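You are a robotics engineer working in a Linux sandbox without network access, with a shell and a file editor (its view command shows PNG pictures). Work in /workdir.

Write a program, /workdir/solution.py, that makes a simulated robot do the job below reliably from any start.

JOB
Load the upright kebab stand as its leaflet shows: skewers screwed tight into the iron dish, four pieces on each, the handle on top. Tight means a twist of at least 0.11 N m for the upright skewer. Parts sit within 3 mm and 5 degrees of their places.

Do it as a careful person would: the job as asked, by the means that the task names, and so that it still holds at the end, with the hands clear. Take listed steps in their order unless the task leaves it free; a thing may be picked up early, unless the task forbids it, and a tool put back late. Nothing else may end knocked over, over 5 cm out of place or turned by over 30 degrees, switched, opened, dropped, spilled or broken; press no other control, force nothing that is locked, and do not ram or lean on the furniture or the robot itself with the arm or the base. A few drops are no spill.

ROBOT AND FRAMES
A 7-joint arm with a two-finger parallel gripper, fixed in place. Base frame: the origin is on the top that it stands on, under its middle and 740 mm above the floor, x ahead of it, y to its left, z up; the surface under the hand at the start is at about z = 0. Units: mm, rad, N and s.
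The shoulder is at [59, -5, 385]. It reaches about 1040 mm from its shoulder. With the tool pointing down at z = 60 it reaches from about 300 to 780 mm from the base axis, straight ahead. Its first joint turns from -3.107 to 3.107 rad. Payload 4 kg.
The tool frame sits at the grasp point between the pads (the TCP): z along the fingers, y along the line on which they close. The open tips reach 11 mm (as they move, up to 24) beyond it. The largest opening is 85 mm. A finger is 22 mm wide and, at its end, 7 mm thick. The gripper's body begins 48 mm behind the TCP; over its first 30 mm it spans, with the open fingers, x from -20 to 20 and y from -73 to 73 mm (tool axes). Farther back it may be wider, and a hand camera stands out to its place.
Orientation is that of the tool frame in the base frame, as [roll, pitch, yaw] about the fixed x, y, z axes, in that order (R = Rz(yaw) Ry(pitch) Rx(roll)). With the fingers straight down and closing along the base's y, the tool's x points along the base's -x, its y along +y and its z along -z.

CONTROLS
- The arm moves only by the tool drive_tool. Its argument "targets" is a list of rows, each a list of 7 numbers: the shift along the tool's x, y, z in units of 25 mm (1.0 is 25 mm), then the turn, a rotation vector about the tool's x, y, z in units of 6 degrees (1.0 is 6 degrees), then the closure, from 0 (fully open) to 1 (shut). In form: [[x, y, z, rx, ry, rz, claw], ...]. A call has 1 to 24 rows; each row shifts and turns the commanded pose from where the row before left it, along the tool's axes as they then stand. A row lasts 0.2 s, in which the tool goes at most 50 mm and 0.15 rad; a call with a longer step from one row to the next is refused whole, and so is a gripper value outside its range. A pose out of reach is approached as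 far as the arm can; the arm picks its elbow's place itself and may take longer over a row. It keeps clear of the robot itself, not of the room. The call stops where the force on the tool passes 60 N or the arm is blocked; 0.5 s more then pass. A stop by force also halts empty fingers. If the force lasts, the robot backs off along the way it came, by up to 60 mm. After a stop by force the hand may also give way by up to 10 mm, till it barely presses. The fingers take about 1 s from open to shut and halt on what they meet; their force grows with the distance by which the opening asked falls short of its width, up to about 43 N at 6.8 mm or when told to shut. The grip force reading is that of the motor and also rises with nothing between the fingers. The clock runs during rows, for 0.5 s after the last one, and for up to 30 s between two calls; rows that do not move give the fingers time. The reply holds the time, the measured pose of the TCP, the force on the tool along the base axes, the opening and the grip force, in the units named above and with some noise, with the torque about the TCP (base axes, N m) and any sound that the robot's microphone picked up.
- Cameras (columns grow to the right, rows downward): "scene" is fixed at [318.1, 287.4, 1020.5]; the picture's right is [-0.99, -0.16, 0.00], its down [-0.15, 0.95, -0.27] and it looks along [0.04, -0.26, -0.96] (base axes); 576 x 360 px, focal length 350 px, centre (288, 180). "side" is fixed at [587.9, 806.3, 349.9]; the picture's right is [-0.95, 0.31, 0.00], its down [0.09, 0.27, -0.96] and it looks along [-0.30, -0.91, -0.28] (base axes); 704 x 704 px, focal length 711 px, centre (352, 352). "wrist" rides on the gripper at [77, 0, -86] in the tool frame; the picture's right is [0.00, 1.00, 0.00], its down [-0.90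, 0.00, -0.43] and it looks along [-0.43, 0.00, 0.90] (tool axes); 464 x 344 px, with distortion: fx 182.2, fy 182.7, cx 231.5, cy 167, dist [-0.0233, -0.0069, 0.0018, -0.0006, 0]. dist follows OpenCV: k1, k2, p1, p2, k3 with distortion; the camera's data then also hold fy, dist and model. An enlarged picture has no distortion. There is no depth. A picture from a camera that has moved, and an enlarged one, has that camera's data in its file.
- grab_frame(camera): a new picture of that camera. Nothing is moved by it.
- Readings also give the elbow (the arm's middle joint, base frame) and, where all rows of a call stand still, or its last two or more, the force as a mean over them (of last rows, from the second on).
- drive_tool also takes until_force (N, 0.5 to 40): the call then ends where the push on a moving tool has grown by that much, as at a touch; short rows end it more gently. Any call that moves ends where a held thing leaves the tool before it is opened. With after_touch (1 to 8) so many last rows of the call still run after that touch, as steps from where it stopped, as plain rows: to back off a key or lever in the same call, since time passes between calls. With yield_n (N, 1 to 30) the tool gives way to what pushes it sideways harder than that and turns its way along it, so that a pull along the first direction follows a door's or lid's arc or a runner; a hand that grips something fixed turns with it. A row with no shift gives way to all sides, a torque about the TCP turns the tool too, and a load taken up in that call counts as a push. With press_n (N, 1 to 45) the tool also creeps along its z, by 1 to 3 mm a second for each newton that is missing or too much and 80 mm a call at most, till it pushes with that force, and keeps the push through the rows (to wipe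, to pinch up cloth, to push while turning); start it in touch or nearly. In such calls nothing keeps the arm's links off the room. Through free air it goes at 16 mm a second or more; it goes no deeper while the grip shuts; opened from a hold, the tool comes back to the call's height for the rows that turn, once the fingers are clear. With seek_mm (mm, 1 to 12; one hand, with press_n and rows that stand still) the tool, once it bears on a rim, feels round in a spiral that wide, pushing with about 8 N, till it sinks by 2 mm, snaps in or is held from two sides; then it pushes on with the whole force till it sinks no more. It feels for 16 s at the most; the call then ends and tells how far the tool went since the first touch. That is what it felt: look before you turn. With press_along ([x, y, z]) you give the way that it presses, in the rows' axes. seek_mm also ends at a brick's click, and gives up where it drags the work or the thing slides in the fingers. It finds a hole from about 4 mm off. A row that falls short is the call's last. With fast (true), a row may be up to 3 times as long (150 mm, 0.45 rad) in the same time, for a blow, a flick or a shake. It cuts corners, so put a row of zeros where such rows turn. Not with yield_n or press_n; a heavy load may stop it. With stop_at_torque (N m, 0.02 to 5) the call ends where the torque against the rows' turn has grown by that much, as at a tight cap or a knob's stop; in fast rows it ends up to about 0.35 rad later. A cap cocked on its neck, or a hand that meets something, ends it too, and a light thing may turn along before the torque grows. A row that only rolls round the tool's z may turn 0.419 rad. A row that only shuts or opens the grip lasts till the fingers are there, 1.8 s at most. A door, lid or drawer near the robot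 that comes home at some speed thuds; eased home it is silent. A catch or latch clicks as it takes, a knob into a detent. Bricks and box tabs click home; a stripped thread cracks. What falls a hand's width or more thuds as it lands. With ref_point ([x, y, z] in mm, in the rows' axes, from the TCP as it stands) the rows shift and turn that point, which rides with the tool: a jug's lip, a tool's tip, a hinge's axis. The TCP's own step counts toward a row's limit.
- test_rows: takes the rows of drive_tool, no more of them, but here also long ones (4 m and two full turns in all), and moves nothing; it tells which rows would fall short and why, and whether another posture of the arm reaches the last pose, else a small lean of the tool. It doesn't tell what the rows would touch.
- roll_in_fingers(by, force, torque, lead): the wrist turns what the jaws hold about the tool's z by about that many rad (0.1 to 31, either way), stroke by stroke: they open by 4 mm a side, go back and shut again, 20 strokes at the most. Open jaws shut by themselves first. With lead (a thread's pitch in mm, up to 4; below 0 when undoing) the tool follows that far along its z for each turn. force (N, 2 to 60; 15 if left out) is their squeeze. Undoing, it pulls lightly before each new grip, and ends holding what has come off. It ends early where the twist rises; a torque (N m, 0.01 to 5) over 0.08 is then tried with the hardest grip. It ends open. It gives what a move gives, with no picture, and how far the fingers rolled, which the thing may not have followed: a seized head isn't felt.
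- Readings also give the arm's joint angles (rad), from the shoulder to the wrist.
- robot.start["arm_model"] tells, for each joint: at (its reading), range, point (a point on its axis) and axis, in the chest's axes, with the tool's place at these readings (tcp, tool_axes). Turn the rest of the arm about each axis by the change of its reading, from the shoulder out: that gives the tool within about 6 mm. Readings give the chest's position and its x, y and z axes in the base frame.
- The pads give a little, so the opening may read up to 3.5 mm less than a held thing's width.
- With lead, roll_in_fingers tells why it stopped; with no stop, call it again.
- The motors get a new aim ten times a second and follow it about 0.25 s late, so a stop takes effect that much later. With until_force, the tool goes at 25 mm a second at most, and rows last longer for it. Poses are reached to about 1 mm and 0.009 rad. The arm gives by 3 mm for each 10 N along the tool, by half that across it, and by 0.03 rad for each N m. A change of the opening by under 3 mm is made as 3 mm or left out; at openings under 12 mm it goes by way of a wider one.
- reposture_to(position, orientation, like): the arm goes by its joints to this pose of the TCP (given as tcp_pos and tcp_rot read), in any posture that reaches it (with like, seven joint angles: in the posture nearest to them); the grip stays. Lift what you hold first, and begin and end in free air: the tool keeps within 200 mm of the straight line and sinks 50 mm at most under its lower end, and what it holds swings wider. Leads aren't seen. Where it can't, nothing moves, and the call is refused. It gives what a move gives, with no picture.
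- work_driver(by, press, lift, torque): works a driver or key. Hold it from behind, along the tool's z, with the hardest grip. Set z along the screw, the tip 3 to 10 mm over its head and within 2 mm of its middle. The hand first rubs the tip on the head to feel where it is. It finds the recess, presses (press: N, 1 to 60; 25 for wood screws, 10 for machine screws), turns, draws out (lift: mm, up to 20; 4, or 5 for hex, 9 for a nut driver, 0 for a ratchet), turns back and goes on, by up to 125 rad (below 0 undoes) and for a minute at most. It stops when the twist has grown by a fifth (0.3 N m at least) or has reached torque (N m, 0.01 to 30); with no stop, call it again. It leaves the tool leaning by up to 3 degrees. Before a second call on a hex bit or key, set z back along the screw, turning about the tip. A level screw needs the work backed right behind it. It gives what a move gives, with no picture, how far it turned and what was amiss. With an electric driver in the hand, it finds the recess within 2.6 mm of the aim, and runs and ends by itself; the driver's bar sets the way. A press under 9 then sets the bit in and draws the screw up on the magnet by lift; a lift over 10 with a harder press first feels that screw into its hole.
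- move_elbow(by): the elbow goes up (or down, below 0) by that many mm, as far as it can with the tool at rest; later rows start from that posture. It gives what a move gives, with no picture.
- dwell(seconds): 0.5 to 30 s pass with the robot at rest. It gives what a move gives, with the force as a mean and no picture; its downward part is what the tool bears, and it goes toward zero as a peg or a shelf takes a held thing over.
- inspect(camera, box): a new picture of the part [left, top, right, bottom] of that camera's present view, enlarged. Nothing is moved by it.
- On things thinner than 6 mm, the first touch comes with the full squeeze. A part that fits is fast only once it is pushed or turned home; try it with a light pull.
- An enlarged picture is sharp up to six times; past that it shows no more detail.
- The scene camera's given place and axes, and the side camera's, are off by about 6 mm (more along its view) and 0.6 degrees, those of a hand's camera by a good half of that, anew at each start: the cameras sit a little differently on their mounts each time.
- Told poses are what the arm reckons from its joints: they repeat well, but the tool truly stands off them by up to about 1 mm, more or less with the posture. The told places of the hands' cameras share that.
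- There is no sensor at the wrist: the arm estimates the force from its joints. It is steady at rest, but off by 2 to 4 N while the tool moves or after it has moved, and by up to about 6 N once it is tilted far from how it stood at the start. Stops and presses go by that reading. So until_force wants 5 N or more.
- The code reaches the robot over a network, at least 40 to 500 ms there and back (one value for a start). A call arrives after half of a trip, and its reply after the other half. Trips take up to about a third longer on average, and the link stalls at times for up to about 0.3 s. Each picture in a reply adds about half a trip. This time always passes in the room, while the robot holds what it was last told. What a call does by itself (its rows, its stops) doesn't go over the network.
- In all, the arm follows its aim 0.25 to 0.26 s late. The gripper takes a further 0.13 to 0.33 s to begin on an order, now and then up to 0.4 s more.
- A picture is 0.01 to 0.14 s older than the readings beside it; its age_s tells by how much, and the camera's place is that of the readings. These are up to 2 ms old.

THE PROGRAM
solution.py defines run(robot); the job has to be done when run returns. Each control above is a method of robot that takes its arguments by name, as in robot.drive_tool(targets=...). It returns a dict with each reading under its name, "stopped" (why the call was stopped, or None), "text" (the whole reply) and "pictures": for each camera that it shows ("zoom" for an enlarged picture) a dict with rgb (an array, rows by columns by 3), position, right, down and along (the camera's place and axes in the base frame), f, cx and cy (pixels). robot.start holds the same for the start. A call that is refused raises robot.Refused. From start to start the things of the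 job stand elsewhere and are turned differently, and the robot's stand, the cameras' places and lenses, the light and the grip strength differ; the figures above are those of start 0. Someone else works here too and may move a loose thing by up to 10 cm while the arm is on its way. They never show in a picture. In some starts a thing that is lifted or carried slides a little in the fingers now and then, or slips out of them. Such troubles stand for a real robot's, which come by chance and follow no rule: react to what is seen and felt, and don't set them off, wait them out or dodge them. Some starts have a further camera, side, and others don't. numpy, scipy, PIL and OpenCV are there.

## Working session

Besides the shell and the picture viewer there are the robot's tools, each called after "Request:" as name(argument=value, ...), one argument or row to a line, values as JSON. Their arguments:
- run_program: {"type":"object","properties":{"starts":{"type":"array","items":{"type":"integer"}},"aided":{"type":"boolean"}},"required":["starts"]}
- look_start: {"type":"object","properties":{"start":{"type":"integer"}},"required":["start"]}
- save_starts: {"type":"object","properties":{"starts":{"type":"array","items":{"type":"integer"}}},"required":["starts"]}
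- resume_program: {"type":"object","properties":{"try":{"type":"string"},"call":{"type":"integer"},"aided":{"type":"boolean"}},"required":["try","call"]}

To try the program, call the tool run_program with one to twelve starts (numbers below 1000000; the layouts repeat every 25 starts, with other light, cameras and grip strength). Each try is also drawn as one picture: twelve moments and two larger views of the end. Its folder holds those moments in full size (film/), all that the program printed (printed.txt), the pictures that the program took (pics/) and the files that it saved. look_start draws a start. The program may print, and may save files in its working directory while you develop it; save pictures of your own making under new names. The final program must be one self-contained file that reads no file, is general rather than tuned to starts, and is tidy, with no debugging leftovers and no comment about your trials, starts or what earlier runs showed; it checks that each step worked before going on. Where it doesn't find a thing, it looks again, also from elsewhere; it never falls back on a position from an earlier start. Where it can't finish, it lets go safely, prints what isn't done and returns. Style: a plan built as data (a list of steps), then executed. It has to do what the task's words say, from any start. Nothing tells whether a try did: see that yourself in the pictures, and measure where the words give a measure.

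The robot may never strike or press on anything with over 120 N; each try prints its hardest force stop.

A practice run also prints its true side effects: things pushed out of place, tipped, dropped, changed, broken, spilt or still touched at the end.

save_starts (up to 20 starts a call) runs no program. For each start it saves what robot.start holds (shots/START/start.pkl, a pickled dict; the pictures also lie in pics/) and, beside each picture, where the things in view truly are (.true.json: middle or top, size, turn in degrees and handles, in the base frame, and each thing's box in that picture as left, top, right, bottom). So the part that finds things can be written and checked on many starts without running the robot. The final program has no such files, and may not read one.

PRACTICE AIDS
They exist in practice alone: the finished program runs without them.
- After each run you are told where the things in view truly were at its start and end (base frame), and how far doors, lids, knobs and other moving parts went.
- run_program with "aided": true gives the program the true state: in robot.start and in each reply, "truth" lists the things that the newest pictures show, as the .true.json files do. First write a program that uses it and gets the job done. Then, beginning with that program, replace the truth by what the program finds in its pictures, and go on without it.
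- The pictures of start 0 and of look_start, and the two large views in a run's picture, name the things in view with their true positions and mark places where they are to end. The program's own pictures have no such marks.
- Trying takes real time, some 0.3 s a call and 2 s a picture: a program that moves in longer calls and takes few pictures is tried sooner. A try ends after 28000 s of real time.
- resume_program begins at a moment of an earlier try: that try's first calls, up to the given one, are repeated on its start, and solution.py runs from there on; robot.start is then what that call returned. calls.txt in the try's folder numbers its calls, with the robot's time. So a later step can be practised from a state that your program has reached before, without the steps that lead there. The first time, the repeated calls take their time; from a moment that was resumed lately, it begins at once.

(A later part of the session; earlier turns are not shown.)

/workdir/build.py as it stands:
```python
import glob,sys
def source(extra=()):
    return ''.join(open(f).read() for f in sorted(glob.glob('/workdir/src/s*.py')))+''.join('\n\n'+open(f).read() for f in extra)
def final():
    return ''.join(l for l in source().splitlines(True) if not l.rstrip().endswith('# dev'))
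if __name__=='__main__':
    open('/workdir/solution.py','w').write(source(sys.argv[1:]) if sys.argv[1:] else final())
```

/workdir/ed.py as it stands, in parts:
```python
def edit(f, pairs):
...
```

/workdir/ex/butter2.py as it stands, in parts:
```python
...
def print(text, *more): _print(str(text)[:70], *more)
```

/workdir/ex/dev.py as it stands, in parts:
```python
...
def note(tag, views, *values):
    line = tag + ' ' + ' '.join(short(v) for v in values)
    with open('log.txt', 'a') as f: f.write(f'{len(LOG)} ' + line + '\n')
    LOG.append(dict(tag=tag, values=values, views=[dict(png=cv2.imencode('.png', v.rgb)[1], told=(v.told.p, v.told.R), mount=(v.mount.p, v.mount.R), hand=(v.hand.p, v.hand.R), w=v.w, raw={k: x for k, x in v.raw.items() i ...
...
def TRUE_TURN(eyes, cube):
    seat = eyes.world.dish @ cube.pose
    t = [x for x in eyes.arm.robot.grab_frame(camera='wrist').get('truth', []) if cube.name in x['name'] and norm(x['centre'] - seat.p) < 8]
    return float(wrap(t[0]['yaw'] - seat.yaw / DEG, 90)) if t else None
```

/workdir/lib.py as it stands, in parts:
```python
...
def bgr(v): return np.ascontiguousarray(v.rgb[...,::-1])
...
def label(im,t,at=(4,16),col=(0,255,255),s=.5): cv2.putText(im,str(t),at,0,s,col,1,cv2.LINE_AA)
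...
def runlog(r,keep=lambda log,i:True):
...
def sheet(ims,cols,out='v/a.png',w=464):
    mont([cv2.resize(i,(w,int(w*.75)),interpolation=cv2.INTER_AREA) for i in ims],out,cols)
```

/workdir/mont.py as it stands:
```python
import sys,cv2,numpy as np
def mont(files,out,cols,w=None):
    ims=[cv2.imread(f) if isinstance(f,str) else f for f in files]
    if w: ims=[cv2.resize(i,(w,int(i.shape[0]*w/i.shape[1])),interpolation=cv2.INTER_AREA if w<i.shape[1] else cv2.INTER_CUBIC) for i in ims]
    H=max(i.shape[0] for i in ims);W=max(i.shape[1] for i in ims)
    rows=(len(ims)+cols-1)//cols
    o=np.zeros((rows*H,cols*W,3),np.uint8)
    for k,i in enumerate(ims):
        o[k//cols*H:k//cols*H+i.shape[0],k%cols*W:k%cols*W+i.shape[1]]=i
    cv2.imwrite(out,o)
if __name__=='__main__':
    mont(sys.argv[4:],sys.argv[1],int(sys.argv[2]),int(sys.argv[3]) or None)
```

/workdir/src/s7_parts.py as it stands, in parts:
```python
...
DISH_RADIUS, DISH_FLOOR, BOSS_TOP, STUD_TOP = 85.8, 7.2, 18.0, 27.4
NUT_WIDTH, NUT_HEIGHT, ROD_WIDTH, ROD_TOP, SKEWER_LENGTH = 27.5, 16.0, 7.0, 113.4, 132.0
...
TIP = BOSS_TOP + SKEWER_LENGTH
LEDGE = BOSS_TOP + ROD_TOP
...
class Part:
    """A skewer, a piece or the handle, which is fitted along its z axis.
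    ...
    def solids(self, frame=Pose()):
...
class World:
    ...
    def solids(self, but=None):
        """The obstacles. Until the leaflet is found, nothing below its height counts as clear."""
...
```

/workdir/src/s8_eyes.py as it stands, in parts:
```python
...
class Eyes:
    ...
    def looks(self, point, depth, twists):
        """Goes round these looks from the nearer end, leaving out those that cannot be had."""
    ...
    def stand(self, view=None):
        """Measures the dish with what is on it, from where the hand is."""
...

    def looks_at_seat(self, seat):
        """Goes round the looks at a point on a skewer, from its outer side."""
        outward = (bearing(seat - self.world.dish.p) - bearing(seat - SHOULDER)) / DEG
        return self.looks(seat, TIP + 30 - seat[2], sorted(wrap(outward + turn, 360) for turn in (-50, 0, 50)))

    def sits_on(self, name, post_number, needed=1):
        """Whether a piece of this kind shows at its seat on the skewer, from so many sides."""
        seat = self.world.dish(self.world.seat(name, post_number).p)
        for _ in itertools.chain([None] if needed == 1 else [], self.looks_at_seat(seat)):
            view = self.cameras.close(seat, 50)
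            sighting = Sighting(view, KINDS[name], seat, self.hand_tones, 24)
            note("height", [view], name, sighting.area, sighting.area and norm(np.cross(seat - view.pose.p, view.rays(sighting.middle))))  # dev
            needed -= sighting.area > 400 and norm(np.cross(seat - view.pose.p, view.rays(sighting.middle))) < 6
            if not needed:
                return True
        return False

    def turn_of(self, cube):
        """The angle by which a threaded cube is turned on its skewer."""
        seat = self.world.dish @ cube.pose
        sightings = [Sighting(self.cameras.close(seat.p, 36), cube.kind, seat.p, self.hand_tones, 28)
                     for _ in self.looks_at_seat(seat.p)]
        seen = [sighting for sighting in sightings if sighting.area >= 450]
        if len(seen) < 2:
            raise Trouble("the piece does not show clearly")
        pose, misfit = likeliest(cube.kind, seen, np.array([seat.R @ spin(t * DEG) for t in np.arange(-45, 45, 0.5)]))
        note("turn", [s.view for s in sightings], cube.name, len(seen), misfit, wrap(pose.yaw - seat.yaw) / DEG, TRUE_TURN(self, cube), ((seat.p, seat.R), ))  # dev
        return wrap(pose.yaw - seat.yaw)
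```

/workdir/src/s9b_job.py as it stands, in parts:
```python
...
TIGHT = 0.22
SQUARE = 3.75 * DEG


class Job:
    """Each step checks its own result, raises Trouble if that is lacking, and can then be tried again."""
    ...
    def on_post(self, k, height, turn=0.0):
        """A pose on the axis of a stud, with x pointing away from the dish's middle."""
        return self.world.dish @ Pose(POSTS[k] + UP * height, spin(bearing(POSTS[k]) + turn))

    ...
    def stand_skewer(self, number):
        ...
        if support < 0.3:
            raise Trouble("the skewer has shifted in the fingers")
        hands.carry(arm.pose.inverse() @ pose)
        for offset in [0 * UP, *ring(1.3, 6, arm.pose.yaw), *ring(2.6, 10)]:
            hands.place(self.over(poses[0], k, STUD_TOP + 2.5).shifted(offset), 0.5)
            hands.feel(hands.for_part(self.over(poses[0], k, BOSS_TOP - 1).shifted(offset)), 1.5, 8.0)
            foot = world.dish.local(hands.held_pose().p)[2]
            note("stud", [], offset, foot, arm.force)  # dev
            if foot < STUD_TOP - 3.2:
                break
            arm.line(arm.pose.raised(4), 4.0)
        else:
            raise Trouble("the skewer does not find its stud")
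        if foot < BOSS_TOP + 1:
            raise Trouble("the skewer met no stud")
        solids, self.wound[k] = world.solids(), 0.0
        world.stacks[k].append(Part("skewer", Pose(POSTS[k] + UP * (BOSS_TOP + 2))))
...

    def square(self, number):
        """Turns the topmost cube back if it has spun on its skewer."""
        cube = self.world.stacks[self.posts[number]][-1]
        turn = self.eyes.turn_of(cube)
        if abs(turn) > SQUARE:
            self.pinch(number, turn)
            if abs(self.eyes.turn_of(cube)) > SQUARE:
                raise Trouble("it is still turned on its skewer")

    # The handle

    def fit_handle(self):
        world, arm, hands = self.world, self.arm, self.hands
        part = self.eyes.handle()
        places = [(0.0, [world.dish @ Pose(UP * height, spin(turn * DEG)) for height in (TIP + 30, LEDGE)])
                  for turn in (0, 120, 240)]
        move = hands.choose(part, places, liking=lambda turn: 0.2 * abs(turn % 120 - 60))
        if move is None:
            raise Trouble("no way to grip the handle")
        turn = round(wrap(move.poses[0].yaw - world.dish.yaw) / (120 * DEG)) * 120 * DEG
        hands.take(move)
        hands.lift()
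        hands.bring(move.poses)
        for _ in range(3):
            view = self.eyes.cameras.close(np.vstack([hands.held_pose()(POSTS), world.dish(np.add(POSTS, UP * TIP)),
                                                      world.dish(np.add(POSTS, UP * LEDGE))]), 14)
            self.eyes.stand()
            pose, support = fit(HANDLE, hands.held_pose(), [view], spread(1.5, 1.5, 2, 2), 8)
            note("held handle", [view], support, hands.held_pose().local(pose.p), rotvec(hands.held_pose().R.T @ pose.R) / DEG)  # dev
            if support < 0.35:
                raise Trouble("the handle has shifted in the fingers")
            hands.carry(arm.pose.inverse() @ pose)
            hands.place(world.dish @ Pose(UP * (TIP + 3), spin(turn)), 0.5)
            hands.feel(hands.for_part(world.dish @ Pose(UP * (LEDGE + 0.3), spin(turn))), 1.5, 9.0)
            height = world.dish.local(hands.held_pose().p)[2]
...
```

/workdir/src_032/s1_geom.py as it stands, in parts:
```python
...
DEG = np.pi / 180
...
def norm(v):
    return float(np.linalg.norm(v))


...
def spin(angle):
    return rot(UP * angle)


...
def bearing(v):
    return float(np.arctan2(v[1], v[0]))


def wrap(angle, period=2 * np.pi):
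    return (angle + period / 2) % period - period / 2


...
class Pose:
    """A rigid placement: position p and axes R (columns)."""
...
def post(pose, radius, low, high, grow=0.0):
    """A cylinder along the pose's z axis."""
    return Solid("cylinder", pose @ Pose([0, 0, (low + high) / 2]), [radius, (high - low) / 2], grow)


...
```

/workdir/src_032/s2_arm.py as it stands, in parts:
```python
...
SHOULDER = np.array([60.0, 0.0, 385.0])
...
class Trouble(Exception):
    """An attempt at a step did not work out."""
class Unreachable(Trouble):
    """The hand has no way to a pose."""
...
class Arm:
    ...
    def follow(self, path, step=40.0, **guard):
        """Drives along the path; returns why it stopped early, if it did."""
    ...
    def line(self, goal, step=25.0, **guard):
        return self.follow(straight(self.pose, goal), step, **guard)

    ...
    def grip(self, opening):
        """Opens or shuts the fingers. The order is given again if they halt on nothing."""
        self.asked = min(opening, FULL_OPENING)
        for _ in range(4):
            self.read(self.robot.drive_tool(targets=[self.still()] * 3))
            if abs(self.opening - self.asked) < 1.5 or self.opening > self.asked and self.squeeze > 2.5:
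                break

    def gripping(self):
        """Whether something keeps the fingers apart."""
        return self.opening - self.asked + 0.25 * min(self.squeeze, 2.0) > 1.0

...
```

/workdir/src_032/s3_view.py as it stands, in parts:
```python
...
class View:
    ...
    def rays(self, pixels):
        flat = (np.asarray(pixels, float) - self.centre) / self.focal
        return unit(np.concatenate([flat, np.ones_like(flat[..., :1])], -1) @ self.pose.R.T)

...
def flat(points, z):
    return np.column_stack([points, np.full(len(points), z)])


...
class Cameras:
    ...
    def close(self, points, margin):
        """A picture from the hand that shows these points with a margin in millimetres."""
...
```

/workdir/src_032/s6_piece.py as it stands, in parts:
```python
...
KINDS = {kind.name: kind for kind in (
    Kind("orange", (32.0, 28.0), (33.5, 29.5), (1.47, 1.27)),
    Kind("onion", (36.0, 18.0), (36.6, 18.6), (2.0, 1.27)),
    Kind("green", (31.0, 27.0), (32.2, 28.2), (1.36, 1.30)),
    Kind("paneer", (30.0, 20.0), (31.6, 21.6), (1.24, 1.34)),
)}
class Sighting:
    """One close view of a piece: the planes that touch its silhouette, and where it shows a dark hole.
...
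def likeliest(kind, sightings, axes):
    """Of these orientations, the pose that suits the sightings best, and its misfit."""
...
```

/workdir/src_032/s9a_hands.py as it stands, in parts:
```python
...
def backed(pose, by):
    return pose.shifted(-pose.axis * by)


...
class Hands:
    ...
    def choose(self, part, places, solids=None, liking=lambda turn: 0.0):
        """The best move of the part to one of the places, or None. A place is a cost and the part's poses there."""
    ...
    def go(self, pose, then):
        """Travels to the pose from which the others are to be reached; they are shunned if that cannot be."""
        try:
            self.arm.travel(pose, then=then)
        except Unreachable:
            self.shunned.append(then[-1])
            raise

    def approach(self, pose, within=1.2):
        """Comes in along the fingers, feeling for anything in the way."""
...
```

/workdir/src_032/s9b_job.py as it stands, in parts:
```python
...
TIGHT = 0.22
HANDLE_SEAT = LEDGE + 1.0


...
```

```bash
cd /workdir && for s in 903 909 914 920; do echo == $s; grep -E "^[0-9]+ (turn|SPIN|STEP put)" runs/036_start$s/log.txt | cut -d' ' -f2- | sed 's/turn //; s/ *$//' | tr '\n' ';' | cut -c1-1500; echo; done
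cat > t50.py <<'E'
from lib import *
ims=[]
for s in (903,909,920):
    L=runlog(f'036_start{s}',lambda log,i:log[i]['tag']=='turn' and log[i]['values'][0]=='paneer')
    T=[e for e in L['log'] if e['tag']=='turn' and e['views']]
    bad=max(T,key=lambda e:abs(e['values'][3]-(e['values'][4] or 0)))
    for e in (bad,T[-1]):
        seat=Pose(*e['values'][-1][0])
        for v in e['views'][:3]:
            x=Sighting(v,KINDS['paneer'],seat.p,L['tones'],28); im=bgr(v)
            if x.area: cv2.polylines(im,[x.hull],True,(0,0,255),1)
            label(im,f"{s} {e['values'][3]:.0f} {e['values'][4]:.0f} a{x.area:.0f}",s=.8,at=(4,24)); ims.append(im)
sheet(ims,6,w=300)
E
python t50.py
```

```text
== 903
SPIN -16.70;orange 3 0.38 -16.50 -17.06;orange 3 0.39 -1.00 -0.45;orange 3 0.40 3.50 1.28;SPIN -20.57;orange 3 0.44 -16.50 -19.87;orange 3 0.46 2.00 -0.80;green 3 0.24 -0.50 -0.77;SPIN 14.75;green 3 0.28 17.00 14.44;green 3 0.27 2.00 -0.04;SPIN -11.30;green 3 0.20 -11.00 -10.94;green 3 0.22 -1.00 -0.80;SPIN 7.74;paneer 3 0.18 7.50 8.32;paneer 3 0.18 -0.50 -0.64;paneer 3 0.24 -0.50 0.45;paneer 3 0.14 -1.00 -0.34;STEP put the handle on 1794.00;SPIN -24.80;paneer 2 1.24 -27.00 -24.66;paneer 2 0.70 32.00 0.32;paneer 2 1.20 6.00 0.46;paneer 2 0.73 32.50 -4.70;paneer 2 1.22 -15.00 -4.56;paneer 2 1.17 7.00 6.34;paneer 2 1.15 11.00 5.66;paneer 2 0.75 32.50 0.38;paneer 2 1.21 4.50 0.40;paneer 2 1.22 2.00 -0.27;paneer 3 1.09 0.50 0.09;

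== 909
SPIN -17.80;orange 3 0.33 -16.00 -16.70;orange 3 0.32 -2.00 -1.03;orange 3 0.24 1.00 1.38;SPIN 8.73;orange 3 0.33 8.00 7.51;orange 3 0.30 -2.00 -1.58;SPIN -10.16;green 3 0.22 -9.50 -8.78;green 3 0.25 0.00 -0.58;SPIN -17.82;green 3 0.23 -18.00 -16.70;green 3 0.31 -1.50 -0.59;SPIN -17.63;green 3 0.15 -18.50 -18.82;green 3 0.22 0.00 -0.48;SPIN -8.63;paneer 3 0.06 -8.50 -7.59;paneer 3 0.11 -0.50 0.31;SPIN -11.27;paneer 3 0.16 -12.50 -11.61;paneer 3 0.16 -1.00 -0.56;paneer 3 0.15 0.00 0.15;STEP put the handle on 1883.50;paneer 2 1.03 -8.00 -0.54;paneer 2 1.20 -18.50 1.99;paneer 2 1.19 -17.50 1.52;paneer 2 1.25 -17.50 0.33;paneer 2 1.34 -12.50 0.37;paneer 2 1.20 -16.50 5.63;paneer 2 1.12 -10.50 5.47;paneer 2 1.09 -15.50 -0.22;paneer 2 1.20 -17.00 -0.48;paneer 2 1.17 -18.00 7.80;paneer 2 1.17 -17.50 7.45;paneer 2 1.19 -16.50 -0.76;SPIN 15.13;paneer 3 0.27 15.00 14.53;paneer 3 0.33 0.50 -0.63;

== 914
orange 3 0.52 1.00 -0.66;orange 3 0.35 3.00 1.39;SPIN 20.19;orange 3 0.29 21.00 19.56;orange 3 0.31 -0.50 -1.50;SPIN -17.43;green 3 0.22 -18.00 -17.34;green 3 0.26 0.00 1.27;SPIN 7.17;green 3 0.26 9.00 5.72;green 3 0.26 2.00 -0.28;green 3 0.23 0.00 -0.43;paneer 3 0.17 1.00 0.64;SPIN -11.65;paneer 3 0.14 -12.50 -12.21;paneer 3 0.15 -0.50 0.21;SPIN 7.76;paneer 3 0.51 8.00 8.38;paneer 3 0.52 -1.00 -0.52;STEP put the handle on 1683.30;paneer 3 1.02 1.00 1.05;SPIN -6.41;paneer 3 0.80 -3.50 -6.47;

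== 920
SPIN 18.23;orange 3 0.37 18.00 18.61;orange 3 0.36 -1.00 0.40;SPIN 22.97;orange 3 0.40 23.50 22.05;orange 3 0.34 -3.50 -1.92;orange 3 0.39 1.50 0.09;SPIN 16.69;green 3 0.21 16.00 16.93;green 3 0.21 -1.00 -1.23;SPIN -11.62;green 3 0.24 -10.50 -10.89;green 3 0.25 -1.00 -1.04;SPIN 6.87;green 3 0.28 9.50 6.19;green 3 0.29 2.50 0.07;paneer 3 0.20 -0.50 -0.93;SPIN -6.63;paneer 3 0.54 -6.50 -6.17;paneer 3 0.58 -0.50 -0.23;SPIN -20.41;paneer 3 0.13 -21.00 -20.62;paneer 3 0.10 -0.50 0.31;STEP put the handle on 1884.80;SPIN -18.61;SPIN 11.05;paneer 2 0.58 20.50 10.27;paneer 2 0.69 20.00 0.30;paneer 2 0.55 16.00 -0.06;paneer 2 0.75 -13.00 -6.85;paneer 2 0.73 -30.00 -6.96;paneer 2 0.70 10.50 7.18;paneer 2 0.83 20.50 7.15;paneer 2 0.56 -30.00 -5.74;paneer 2 0.54 -31.00 -6.12;paneer 2 0.78 -17.00 6.09;paneer 2 0.73 -26.00 5.92;paneer 2 0.47 16.50 6.99;SPIN 14.73;paneer 3 1.36 17.50 14.27;paneer 3 0.66 0.50 -0.48;
```

View /workdir/v/a.png

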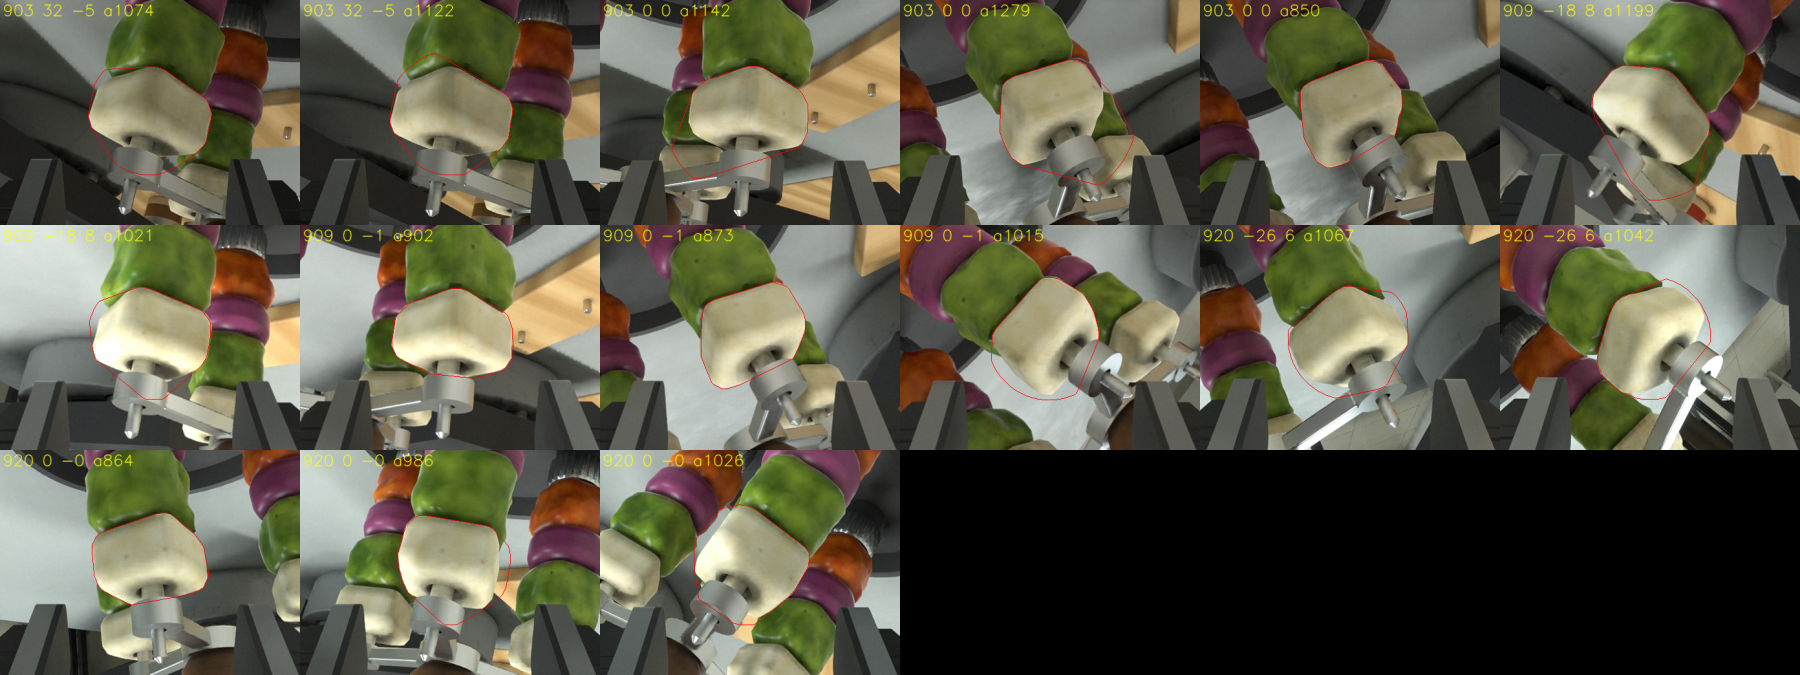

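```bash
cd /workdir && cp src/s8_eyes.py /tmp/s8new.py && cp src_032/* src/ && python - <<'E'
from ed import edit
edit('s8_eyes.py',[
(('    def sits_on(self',None),'''    def looks_at_seat(self, seat):
        """Goes round the looks at a point on a skewer, from its outer side."""
        outward = (bearing(seat - self.world.dish.p) - bearing(seat - SHOULDER)) / DEG
        return self.looks(seat, TIP + 30 - seat[2], sorted(wrap(outward + turn, 360) for turn in (-50, 0, 50)))

    def sits_on(self, name, post_number, needed=1):
        """Whether a piece of this kind shows at its seat on the skewer, from so many sides."""
        seat = self.world.dish(self.world.seat(name, post_number).p)
        for _ in itertools.chain([None] if needed == 1 else [], self.looks_at_seat(seat)):
            view = self.cameras.close(seat, 50)
            sighting = Sighting(view, KINDS[name], seat, self.hand_tones, 24)
            note("height", [view], name, sighting.area, sighting.area and norm(np.cross(seat - view.pose.p, view.rays(sighting.middle))))  # dev
            needed -= sighting.area > 400 and norm(np.cross(seat - view.pose.p, view.rays(sighting.middle))) < 6
            if not needed:
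                return True
        return False

    def turn_of(self, cube):
        """The angle by which a threaded cube is turned on its skewer, or None if its outline is unclear."""
        seat = self.world.dish @ cube.pose
        sightings = [Sighting(self.cameras.close(seat.p, 36), cube.kind, seat.p, self.hand_tones, 28)
                     for _ in self.looks_at_seat(seat.p)]
        if len(sightings) < 3 or any(sighting.area < 450 for sighting in sightings):
            note("turn unclear", [s.view for s in sightings], cube.name, [round(s.area) for s in sightings])  # dev
            return None
        axes = np.array([seat.R @ spin(turn * DEG) for turn in np.arange(-45, 45, 0.5)])
        pose, misfit = likeliest(cube.kind, sightings, axes)
        note("turn", [s.view for s in sightings], cube.name, misfit, wrap(pose.yaw - seat.yaw) / DEG, TRUE_TURN(self, cube), ((seat.p, seat.R), ))  # dev
        return wrap(pose.yaw - seat.yaw) if misfit < 0.7 else None
''')])
edit('s9b_job.py',[
('HANDLE_SEAT = LEDGE + 1.0\n','SQUARE = 3.75 * DEG\nHANDLE_SEAT = LEDGE + 1.0\n'),
(('    def square(self','    # The handle'),'''    def square(self, number):
        """Sets the topmost cube with a face outward, since it may have spun on the skewer as it was let go."""
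        k, turn = self.posts[number], 0.0
        for _ in range(2):
            lies_flat = self.pinch(k, turn or 0.0)
            turn = self.eyes.turn_of(self.world.stacks[k][-1])
            if lies_flat if turn is None else abs(turn) < SQUARE:
                return
        raise Trouble("it is still turned on its skewer")

    def pinch(self, k, turn):
        """Grips the topmost cube as if it were turned by this angle, and turns it back; tells whether it lay flat."""
        world, arm, hands = self.world, self.arm, self.hands
        cube = world.stacks[k][-1]
        seat, rod = world.dish @ cube.pose, post(self.on_post(k, 0), ROD_WIDTH / 2, 0, TIP, 3.0)
        turns = [Pose(R=spin(angle)) for angle in np.linspace(turn, 0, 9)]
        move = hands.choose(Part(cube.name, seat @ turns[0]), [(0.0, [seat])], world.solids(but=cube) + [rod])
        if move is None:
            raise Unreachable("the fingers cannot get round it")
        arm.grip(move.hold.open)
        hands.go(backed(move.part.pose @ move.grasp, 70), [move.part.pose @ move.grasp, seat @ move.grasp])
        self.eyes.stand()
        path = [world.dish @ cube.pose @ turned @ move.grasp for turned in turns]
        hands.approach(path[0], 0.8)
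        arm.grip(move.hold.shut)
        lies_flat = arm.gripping() and arm.opening < move.hold.width + 0.5
        note("square", [], cube.name, arm.opening, arm.squeeze, arm.force, turn / DEG)  # dev
        if turn:
            arm.follow(path[1:], 2.0)
        arm.grip(move.hold.open)
        arm.line(backed(arm.pose, 70), 12.0)
        return lies_flat

''')])
E
cat > ex/spin.py <<'E'
SPIN = []
_square = Job.square
SPUN = set()
def _spinning(self, number):
    if not SPIN: SPIN.append(np.random.default_rng(int(self.arm.reply['t'] * 10)))
    rng = SPIN[0]
    key = (number, len(self.world.stacks[self.posts[number]]))
    if key not in SPUN:
        SPUN.add(key)
        if rng.random() < 0.6:
            cube = self.world.stacks[self.posts[number]][-1]
            keep, a = cube.pose, rng.choice([-1, 1]) * rng.uniform(6, 40) * DEG
            cube.pose = keep @ Pose(R=spin(a)); note('SPIN', [], a / DEG)
            try: self.pinch(self.posts[number], -a)
            except Trouble as t: note('SPINFAIL', [], str(t))
            finally: cube.pose = keep
    _square(self, number)
Job.square = _spinning
E
python build.py ex/dev.py ex/spin.py
```

```text
(no output)
```

Request:
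run_program(
  starts=[912,918,922,924],
  aided=true,
)

```text
start 912: the program ran to its end; ended at 1766 s after 1073 calls; force stops 0; side effects: none; picture: runs/037_start912/film.png
truly, at the start (base frame, mm): iron drip dish middle [313.0, 227.0, 14.0], turned -2.0 degrees; orange tikka cube middle [444.0, 238.0, 14.0], turned 152.0 degrees; orange tikka cube middle [482.0, 472.0, 14.0], turned 34.0 degrees; orange tikka cube middle [350.0, 466.0, 26.0], turned -157.0 degrees; onion chunk middle [187.0, 602.0, 9.0], turned -81.0 degrees; onion chunk middle [182.0, 344.0, 9.0], turned 65.0 degrees; onion chunk middle [341.0, 578.0, 21.0], turned 175.0 degrees; green tikka cube middle [428.0, 544.0, 26.0], turned -13.0 degrees; green tikka cube middle [414.0, 370.0, 26.0], turned 16.0 degrees; green tikka cube middle [266.0, 611.0, 14.0], turned -72.0 degrees; paneer cube middle [123.0, 569.0, 10.0], turned 64.0 degrees; paneer cube middle [294.0, 470.0, 22.0], turned -90.0 degrees; paneer cube middle [441.0, 293.0, 10.0], turned 34.0 degrees; three-armed handle middle [235.0, -65.0, 16.0], turned 140.0 degrees; upright skewer middle [232.0, 59.0, 80.0], turned -83.0 degrees; upright skewer middle [302.0, 67.0, 80.0], turned -83.0 degrees
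truly, at the end (base frame, mm): iron drip dish middle [317.0, 230.0, 14.0], turned -13.0 degrees; orange tikka cube middle [328.0, 276.0, 48.0], turned 167.0 degrees; orange tikka cube middle [272.0, 217.0, 48.0], turned -162.0 degrees; orange tikka cube middle [352.0, 199.0, 48.0], turned 139.0 degrees; onion chunk middle [351.0, 198.0, 71.0], turned -127.0 degrees; onion chunk middle [327.0, 277.0, 71.0], turned 156.0 degrees; onion chunk middle [273.0, 217.0, 71.0], turned 13.0 degrees; green tikka cube middle [351.0, 198.0, 94.0], turned -133.0 degrees; green tikka cube middle [328.0, 277.0, 94.0], turned 76.0 degrees; green tikka cube middle [273.0, 217.0, 94.0], turned 106.0 degrees; paneer cube middle [352.0, 199.0, 117.0], turned -42.0 degrees; paneer cube middle [273.0, 216.0, 117.0], turned 108.0 degrees; paneer cube middle [328.0, 275.0, 117.0], turned 78.0 degrees; three-armed handle middle [305.0, 227.0, 148.0], turned 107.0 degrees; upright skewer middle [328.0, 276.0, 84.0], turned -2.0 degrees; upright skewer middle [352.0, 198.0, 84.0], turned -124.0 degrees
thread the green piece on skewer 3: the green piece has shifted in the fingers
put the handle on: the handle has shifted in the fingers
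The kebab stand is loaded.
real 1272 cpu 97

start 918: the program ran to its end; ended at 1803 s after 1094 calls; force stops 0; side effects: tikka paneer broken; tikka paneer broken; picture: runs/037_start918/film.png
truly, at the start (base frame, mm): iron drip dish middle [397.0, 19.0, 14.0], turned -132.0 degrees; orange tikka cube middle [478.0, 168.0, 26.0], turned -74.0 degrees; orange tikka cube middle [757.0, 164.0, 17.0], turned -173.0 degrees; orange tikka cube middle [465.0, -109.0, 14.0], turned 178.0 degrees; onion chunk middle [530.0, 91.0, 21.0], turned 23.0 degrees; onion chunk middle [613.0, 139.0, 21.0], turned -81.0 degrees; onion chunk middle [383.0, 247.0, 9.0], turned -37.0 degrees; green tikka cube middle [524.0, 361.0, 14.0], turned -34.0 degrees; green tikka cube middle [725.0, 90.0, 14.0], turned -179.0 degrees; green tikka cube middle [606.0, 6.0, 26.0], turned -29.0 degrees; paneer cube middle [557.0, 233.0, 22.0], turned -96.0 degrees; paneer cube middle [591.0, 346.0, 10.0], turned -25.0 degrees; paneer cube middle [495.0, 301.0, 10.0], turned 175.0 degrees; three-armed handle middle [71.0, -199.0, 16.0], turned 35.0 degrees; upright skewer middle [233.0, -102.0, 80.0], turned -155.0 degrees; upright skewer middle [262.0, -165.0, 80.0], turned -155.0 degrees
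truly, at the end (base frame, mm): iron drip dish middle [392.0, 21.0, 14.0], turned -141.0 degrees; orange tikka cube middle [345.0, 13.0, 48.0], turned -169.0 degrees; orange tikka cube middle [408.0, 64.0, 48.0], turned -112.0 degrees; orange tikka cube middle [422.0, -15.0, 48.0], turned 129.0 degrees; onion chunk middle [409.0, 65.0, 71.0], turned 95.0 degrees; onion chunk middle [346.0, 13.0, 71.0], turned -159.0 degrees; onion chunk middle [421.0, -16.0, 71.0], turned -80.0 degrees; green tikka cube middle [421.0, -16.0, 94.0], turned -141.0 degrees; green tikka cube middle [344.0, 13.0, 94.0], turned 8.0 degrees; green tikka cube middle [409.0, 64.0, 94.0], turned -21.0 degrees; paneer cube middle [345.0, 13.0, 117.0], turned 7.0 degrees; paneer cube middle [421.0, -16.0, 117.0], turned -141.0 degrees; paneer cube middle [409.0, 64.0, 117.0], turned 71.0 degrees; three-armed handle middle [380.0, 18.0, 148.0], turned 100.0 degrees; upright skewer middle [421.0, -16.0, 84.0], turned 156.0 degrees; upright skewer middle [408.0, 65.0, 84.0], turned -84.0 degrees
The kebab stand is loaded.
real 1342 cpu 99

start 922: the program ran to its end; ended at 1953 s after 1126 calls; force stops 0; side effects: tikka paneer broken; picture: runs/037_start922/film.png
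truly, at the start (base frame, mm): iron drip dish middle [522.0, 351.0, 14.0], turned 164.0 degrees; orange tikka cube middle [311.0, 420.0, 26.0], turned 144.0 degrees; orange tikka cube middle [323.0, 206.0, 26.0], turned 63.0 degrees; orange tikka cube middle [260.0, 421.0, 26.0], turned -4.0 degrees; onion chunk middle [171.0, 319.0, 21.0], turned 38.0 degrees; onion chunk middle [176.0, 390.0, 21.0], turned -152.0 degrees; onion chunk middle [205.0, 464.0, 9.0], turned -129.0 degrees; green tikka cube middle [134.0, 457.0, 14.0], turned -18.0 degrees; green tikka cube middle [284.0, 104.0, 14.0], turned 43.0 degrees; green tikka cube middle [406.0, 96.0, 14.0], turned -11.0 degrees; paneer cube middle [453.0, 132.0, 10.0], turned -97.0 degrees; paneer cube middle [221.0, 111.0, 10.0], turned -156.0 degrees; paneer cube middle [378.0, 420.0, 22.0], turned -165.0 degrees; three-armed handle middle [860.0, 363.0, 16.0], turned -18.0 degrees; upright skewer middle [726.0, 151.0, 80.0], turned 14.0 degrees; upright skewer middle [708.0, 219.0, 80.0], turned 14.0 degrees
truly, at the end (base frame, mm): iron drip dish middle [520.0, 353.0, 14.0], turned 152.0 degrees; orange tikka cube middle [499.0, 311.0, 48.0], turned 62.0 degrees; orange tikka cube middle [568.0, 355.0, 48.0], turned 1.0 degrees; orange tikka cube middle [495.0, 393.0, 48.0], turned 122.0 degrees; onion chunk middle [498.0, 311.0, 71.0], turned -119.0 degrees; onion chunk middle [567.0, 355.0, 71.0], turned -146.0 degrees; onion chunk middle [495.0, 392.0, 71.0], turned 72.0 degrees; green tikka cube middle [567.0, 355.0, 94.0], turned -88.0 degrees; green tikka cube middle [495.0, 392.0, 94.0], turned 134.0 degrees; green tikka cube middle [499.0, 311.0, 94.0], turned 152.0 degrees; paneer cube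 middle [499.0, 312.0, 117.0], turned 63.0 degrees; paneer cube middle [496.0, 393.0, 117.0], turned -61.0 degrees; paneer cube middle [567.0, 354.0, 117.0], turned -178.0 degrees; three-armed handle middle [532.0, 354.0, 148.0], turned -88.0 degrees; upright skewer middle [567.0, 355.0, 84.0], turned 16.0 degrees; upright skewer middle [495.0, 393.0, 84.0], turned 137.0 degrees
thread the onion piece on skewer 1: the part has slipped out of the fingers
thread the onion piece on skewer 3: the part has slipped out of the fingers
The kebab stand is loaded.
real 1402 cpu 97

start 924: the program ran to its end; ended at 2465 s after 1314 calls; force stops 0; side effects: tikka paneer broken; tikka paneer broken; picture: runs/037_start924/film.png
truly, at the start (base frame, mm): iron drip dish middle [276.0, -214.0, 14.0], turned -178.0 degrees; orange tikka cube middle [571.0, -420.0, 14.0], turned 60.0 degrees; orange tikka cube middle [374.0, -396.0, 14.0], turned 163.0 degrees; orange tikka cube middle [513.0, -410.0, 16.0], turned -1.0 degrees; onion chunk middle [653.0, -110.0, 9.0], turned 156.0 degrees; onion chunk middle [438.0, -195.0, 21.0], turned 156.0 degrees; onion chunk middle [467.0, -74.0, 9.0], turned 21.0 degrees; green tikka cube middle [298.0, -359.0, 14.0], turned -86.0 degrees; green tikka cube middle [581.0, -86.0, 14.0], turned 176.0 degrees; green tikka cube middle [517.0, -324.0, 26.0], turned 151.0 degrees; paneer cube middle [401.0, -278.0, 10.0], turned -3.0 degrees; paneer cube middle [353.0, -82.0, 10.0], turned 161.0 degrees; paneer cube middle [527.0, -266.0, 22.0], turned 140.0 degrees; three-armed handle middle [-14.0, -280.0, 16.0], turned -53.0 degrees; upright skewer middle [115.0, -179.0, 80.0], turned -177.0 degrees; upright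 skewer middle [118.0, -248.0, 80.0], turned -177.0 degrees
truly, at the end (base frame, mm): iron drip dish middle [280.0, -211.0, 14.0], turned -175.0 degrees; orange tikka cube middle [318.0, -184.0, 48.0], turned 33.0 degrees; orange tikka cube middle [284.0, -257.0, 48.0], turned 4.0 degrees; orange tikka cube middle [237.0, -190.0, 48.0], turned 65.0 degrees; onion chunk middle [284.0, -258.0, 71.0], turned 83.0 degrees; onion chunk middle [238.0, -190.0, 71.0], turned 39.0 degrees; onion chunk middle [319.0, -183.0, 71.0], turned 49.0 degrees; green tikka cube middle [319.0, -184.0, 94.0], turned -55.0 degrees; green tikka cube middle [237.0, -190.0, 94.0], turned -25.0 degrees; green tikka cube middle [284.0, -258.0, 94.0], turned 3.0 degrees; paneer cube middle [318.0, -184.0, 117.0], turned -54.0 degrees; paneer cube middle [284.0, -257.0, 117.0], turned 7.0 degrees; paneer cube middle [237.0, -190.0, 117.0], turned -116.0 degrees; three-armed handle middle [289.0, -204.0, 148.0], turned -56.0 degrees; upright skewer middle [284.0, -257.0, 84.0], turned 160.0 degrees; upright skewer middle [318.0, -184.0, 84.0], turned -145.0 degrees
stand skewer 2 on its stud: the skewer does not find its stud
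square the orange piece on skewer 1: the fingers cannot get round it
The kebab stand is loaded.
real 1677 cpu 108
```

```bash
cd /workdir && for s in 912 918 922 924; do echo == $s; grep -E "^[0-9]+ (turn|SPIN|square)" runs/037_start$s/log.txt | cut -d' ' -f2- | sed 's/\[.*\]//; s/orange/o/; s/green/g/; s/paneer/p/; s/square/sq/; s/ *$//; s/\([0-9]\.[0-9]\)[0-9]/\1/g' | tr '\n' ';' | cut -c1-1500; echo; done; grep -n -B28 -A22 "does not find its stud" runs/037_start924/log.txt | cut -c1-140 | cut -d' ' -f2-
```

```text
== 912
sq o 30.8 8.7  0.0;turn o 0.3 3.0 -0.4;SPIN 20.1;sq o 30.8 8.8  -20.1;sq o 32.3 14.4  0.0;turn o 0.2 21.0 19.9;sq o 30.8 8.7  21.0;turn o 0.3 2.5 0.9;sq o 30.8 8.9  0.0;turn o 0.4 1.0 -1.1;sq g 29.5 8.5  0.0;turn g 0.2 -1.5 -1.6;sq g 30.0 7.1  0.0;turn g 0.2 -0.5 -0.9;SPIN 29.2;sq g 30.0 7.0  -29.2;sq g 31.2 14.4  0.0;turn g 0.2 21.5 20.1;sq g 29.5 8.1  21.5;turn g 0.2 1.5 -1.6;sq p 28.8 9.0  0.0;turn p 0.2 0.5 0.1;sq p 28.8 8.8  0.0;turn p 0.5 0.0 -0.1;SPIN 15.0;sq p 28.8 8.5  -15.0;sq p 29.5 10.9  0.0;turn p 0.1 8.0 8.3;sq p 28.8 10.0  8.0;turn p 0.1 -0.5 0.4;

== 918
sq o 30.9 8.0  0.0;turn o 0.4 3.5 1.6;sq o 30.9 10.7  0.0;turn o 0.3 0.0 -1.2;SPIN 13.7;sq o 30.9 8.1  -13.7;sq o 32.4 13.9  0.0;turn o 0.3 14.0 12.6;sq o 30.9 8.4  14.0;turn o 0.3 0.0 -0.2;SPIN 27.2;sq g 29.7 8.1  -27.2;sq g 31.2 15.0  0.0;turn g 0.1 20.5 18.9;sq g 29.7 8.0  20.5;turn g 0.2 0.0 -0.9;sq g 29.7 7.5  0.0;turn g 0.2 -0.5 0.0;SPIN -31.1;sq g 29.7 7.7  31.1;sq g 31.2 15.9  0.0;turn g 0.1 -20.0 -19.2;sq g 29.7 7.6  -20.0;turn g 0.2 -1.0 -0.5;SPIN -39.3;sq p 28.8 8.6  39.3;sq p 32.7 24.0  0.0;turn p 0.5 -39.5 -39.1;sq p 26.4 4.3  -39.5;turn p 0.4 -2.5 -2.1;SPIN 34.8;sq p 28.8 7.5  -34.8;sq p 32.4 22.9  0.0;turn p 0.4 36.0 33.8;sq p 27.6 3.6  36.0;turn p 0.5 2.5 1.7;SPIN 8.6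;sq p 28.8 8.1  -8.6;sq p 30.0 11.5  0.0;turn p 0.1 8.5 8.4;sq p 28.8 8.8  8.5;turn p 0.1 0.0 -0.2;

== 922
sq o 30.5 10.2  0.0;turn o 0.4 2.0 -0.9;sq o 30.5 10.8  0.0;turn o 0.4 2.0 -0.6;SPIN 18.0;sq o 30.5 11.5  -18.0;sq o 31.9 17.3  0.0;turn o 0.3 16.5 17.3;sq o 30.5 11.4  16.5;turn o 0.3 1.0 1.1;SPIN 35.9;sq g 29.7 9.3  -35.9;sq g 30.5 10.3  0.0;turn g 0.1 19.0 18.9;sq g 29.1 4.8  19.0;turn g 0.2 -1.0 0.0;sq g 29.1 10.4  0.0;turn g 0.2 2.5 1.0;sq g 29.7 8.9  0.0;turn g 0.2 0.0 0.1;sq p 28.3 8.4  0.0;turn p 0.5 0.0 0.1;SPIN -36.9;sq p 28.3 7.9  36.9;sq p 31.1 28.8  0.0;turn p 0.6 -34.5 -30.9;sq p 27.2 2.7  -34.5;turn p 0.7 -5.0 -3.0;SPIN 24.3;sq p 28.3 8.4  -24.3;sq p 29.7 14.2  0.0;turn p 0.6 7.5 8.1;sq p 28.3 10.6  7.5;turn p 0.5 0.0 1.1;

== 924
SPIN 25.7;sq o 30.7 8.6  -25.7;sq o 32.5 13.5  0.0;turn o 0.3 18.5 19.0;sq o 32.5 12.7  0.0;turn o 0.3 17.5 17.9;sq o 30.7 8.2  17.5;turn o 0.3 -1.5 0.2;SPIN -19.1;sq o 31.6 10.4  19.1;sq o 31.6 9.5  0.0;turn o 0.4 -7.0 -9.0;sq o 30.7 6.6  -7.0;turn o 0.4 0.5 -1.0;SPIN 30.0;sq o 30.7 8.4  -30.0;sq o 32.5 14.6  0.0;turn o 0.3 20.0 20.5;sq o 30.7 7.5  20.0;turn o 0.4 0.5 -0.3;SPIN 25.7;sq g 29.4 7.5  -25.7;sq g 30.7 12.7  0.0;turn g 0.1 19.5 21.0;sq g 29.1 7.7  19.5;turn g 0.2 1.5 1.2;SPIN -34.4;sq g 29.4 7.8  34.4;sq g 32.5 18.6  0.0;turn g 0.1 -35.5 -33.9;sq g 29.1 6.6  -35.5;turn g 0.2 -1.5 1.0;sq g 29.4 7.1  0.0;turn g 0.2 2.0 0.1;sq p 28.5 8.3  0.0;turn p 0.1 -1.0 -0.1;SPIN 37.8;sq p 28.5 8.5  -37.8;sq p 32.5 24.3  0.0;turn p 0.4 38.5 37.9;sq p 27.6 3.6  38.5;turn p 0.5 3.5 2.0;SPIN 38.2;sq p 28.5 8.7  -38.2;sq p 31.9 21.5  0.0;turn p 0.5 38.0 37.9;sq p 27.3 3.9  38.0;turn p 0.5 2.0 2.8;

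felt stopped in row 4: the force on the tool changed by as much a 13.60
stud [2.1  1.53 0.  ] 30.60 [0.2 0.2 0.8]
felt stopped in row 4: the force on the tool changed by as much a 13.51
felt stopped in row 4: the force on the tool changed by as much a 13.40
stud [0.8  2.47 0.  ] 30.40 [ 0.4 -0.3 -0.7]
felt stopped in row 4: the force on the tool changed by as much a 13.50
felt stopped in row 4: the force on the tool changed by as much a 13.50
stud [-0.8   2.47  0.  ] 30.50 [-0.5 -0.6 -1. ]
felt stopped in row 3: the force on the tool changed by as much a 13.66
felt stopped in row 4: the force on the tool changed by as much a 14.03
stud [-2.1   1.53  0.  ] 30.69 [-0.3  0.   0.8]
felt stopped in row 3: the force on the tool changed by as much a 13.67
felt stopped in row 4: the force on the tool changed by as much a 13.96
felt stopped in row 4: the force on the tool changed by as much a 13.92
stud [-2.6  0.   0. ] 30.70 [-1.  -0.3 -0.7]
felt stopped in row 4: the force on the tool changed by as much a 13.32
felt stopped in row 4: the force on the tool changed by as much a 13.31
stud [-2.1  -1.53  0.  ] 30.30 [-0.7  1.2  0.1]
felt stopped in row 4: the force on the tool changed by as much a 13.30
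felt stopped in row 4: the force on the tool changed by as much a 13.30
stud [-0.8  -2.47  0.  ] 30.29 [ 0.5 -0.4 -1.2]
felt stopped in row 7: the force on the tool changed by as much a 7.42
felt stopped in row 3: the force on the tool changed by as much a 7.42
stud [ 0.8  -2.47  0.  ] 24.39 [ 0.3 -0.8  0.8]
felt stopped in row 4: the force on the tool changed by as much a 11.80
felt stopped in row 4: the force on the tool changed by as much a 7.41
felt stopped in row 4: the force on the tool changed by as much a 7.41
stud [ 2.1  -1.53  0.  ] 24.40 [0.6 0.4 0.5]
TROUBLE the skewer does not find its stud 
felt stopped in row 8: the force on the tool changed by as much a 2.31
felt stopped in row 2: the force on the tool changed by as much a 2.34
stand 0.94 [ 1.05 -0.5   0.  ] -0.45
STEP stand skewer 2 on its stud 484.50
skewer 0.88 [ 525.98 -170.52   12.55] [-0.46  1.17  0.55] 0.08 
choose skewer (0, 0, 25.0) 
take skewer 6.80 42.40 [ 0.69 -0.09  0.21]
stand 0.85 [-0.43  0.26 -0.06] -0.12
held skewer 0.68 [0.48 0.04 0.19] 0.39
felt stopped in row 8: the force on the tool changed by as much a 4.88
felt stopped in row 4: the force on the tool changed by as much a 4.78
stud [0. 0. 0.] 21.73 [-0.4  1.7  0.4]
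stood 204.00
STEP run skewer 2 down its thread 529.50
stand 0.91 [ 0.3   0.17 -0.06] 0.16
stroke 308.00 0.00 [-0.4  -0.15 -0.79] [ 2.3  0.1 -1.1] [ 0.72 -0.96 -1.71]
stroke 308.00 0.00 [-1.2   0.21 -0.57] [ 0.4 -0.9 -1.4] [ 0.67 -0.92 -1.75]
stroke 308.00 0.00 [-0.92  0.75 -1.09] [ 0.9 -0.5 -1.9] [ 0.71 -0.94 -1.73]
stroke 308.00 0.00 [ 2.2  -0.42 -0.65] [ 0.3 -1.4 -0.4] [ 0.71 -0.93 -1.74]
STEP tighten skewer 2 610.10
stand 0.68 [1.45 0.33 0.02] -0.21
stand 0.61 [-0.34 -0.18  0.35] -1.03
```

```bash
cd /workdir && grep -n -B62 "does not find its stud" runs/037_start924/log.txt | grep -v " felt " | cut -c1-140 | cut -d' ' -f2- | head -20; python - <<'E'
import glob,numpy as np,collections
first=[];n=collections.Counter()
for f in sorted(glob.glob('/workdir/runs/0[23]*/log.txt')):
    if int(f.split('/')[-2][:3])<23: continue
    seq=[]
    for l in open(f):
        w=l.replace('[',' ').replace(']',' ').split()
        if len(w)>5 and w[1]=='stud': seq.append(float(w[5]))
        elif len(w)>1 and w[1] in('stood','TROUBLE') and seq:
            n[len(seq)]+=1
            if len(seq)>1: print(f.split('/')[-2],w[1],np.round(seq,1).tolist())
            else: first.append(seq[0])
            seq=[]
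print(n,np.percentile(first,[0,5,50,95,100]))
E
```

```text
stand 0.70 [-0.    0.14  0.07] -0.08
pinch 37.00 40.00 4 0.21 -0.18 False False
STEP stand skewer 2 on its stud 275.20
skewer 0.91 [ 117.91 -248.33   14.34] [-1.94 -1.96  0.34] 0.10 
choose skewer (6, 0, 25.0) 
take skewer 6.80 42.50 [-0.04  0.26  0.1 ]
stand 0.90 [ 0.19  0.59 -0.37] 0.17
held skewer 0.67 [ 0.38 -0.83 -0.28] 0.07
stud [0. 0. 0.] 24.90 [-0.3  0.   0.7]
stud [ 0.92 -0.91  0.  ] 24.90 [-1.6  0.   0.4]
stud [1.25 0.34 0.  ] 25.00 [-0.1  0.6  0.1]
stud [0.33 1.26 0.  ] 24.80 [ 0.5  0.5 -0.2]
stud [-0.92  0.91  0.  ] 25.00 [ 0.1 -1.4 -0.4]
stud [-1.25 -0.34  0.  ] 24.70 [0.  0.  0.4]
stud [-0.33 -1.26  0.  ] 24.70 [0.2 0.5 0.4]
stud [2.6 0.  0. ] 30.40 [ 0.4 -0.9 -1.3]
stud [2.1  1.53 0.  ] 30.60 [0.2 0.2 0.8]
stud [0.8  2.47 0.  ] 30.40 [ 0.4 -0.3 -0.7]
stud [-0.8   2.47  0.  ] 30.50 [-0.5 -0.6 -1. ]
stud [-2.1   1.53  0.  ] 30.69 [-0.3  0.   0.8]
037_start924 TROUBLE [24.9, 24.9, 25.0, 24.8, 25.0, 24.7, 24.7, 30.4, 30.6, 30.4, 30.5, 30.7, 30.7, 30.3, 30.3, 24.4, 24.4]
Counter({1: 152, 17: 1}) [20.69   21.0575 21.625  22.218  22.66  ]
```

```bash
cd /workdir && python - <<'E'
from ed import edit
edit('s9b_job.py',[
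(('    def square(self','    def pinch(self, k'),'''    def square(self, number):
        """Sets the topmost cube with a face outward, since it may have spun on the skewer as it was let go.

        The fingers meet it as it stands, for a grip on its corners would crush it.
        """
        k = self.posts[number]
        for _ in range(3):
            turn = self.eyes.turn_of(self.world.stacks[k][-1])
            turn = turn if abs(turn) > SQUARE else 0.0
            if self.pinch(k, turn) and not turn:
                return
        raise Trouble("it is still turned on its skewer")

'''),
('if foot < STUD_TOP - 3.2:','if foot < STUD_TOP - 2.2:'),
])
edit('s8_eyes.py',[
('or None if its outline is unclear','as far as its outline shows'),
('''[round(s.area) for s in sightings])  # dev
            return None
        axes''','''[round(s.area) for s in sightings])  # dev
            return 0.0
        axes'''),
('if misfit < 0.7 else None','if misfit < 0.8 else 0.0'),
])
E
grep -h "turn unclear" runs/037*/log.txt | wc -l; python build.py ex/dev.py ex/spin.py
```

```text
0
```

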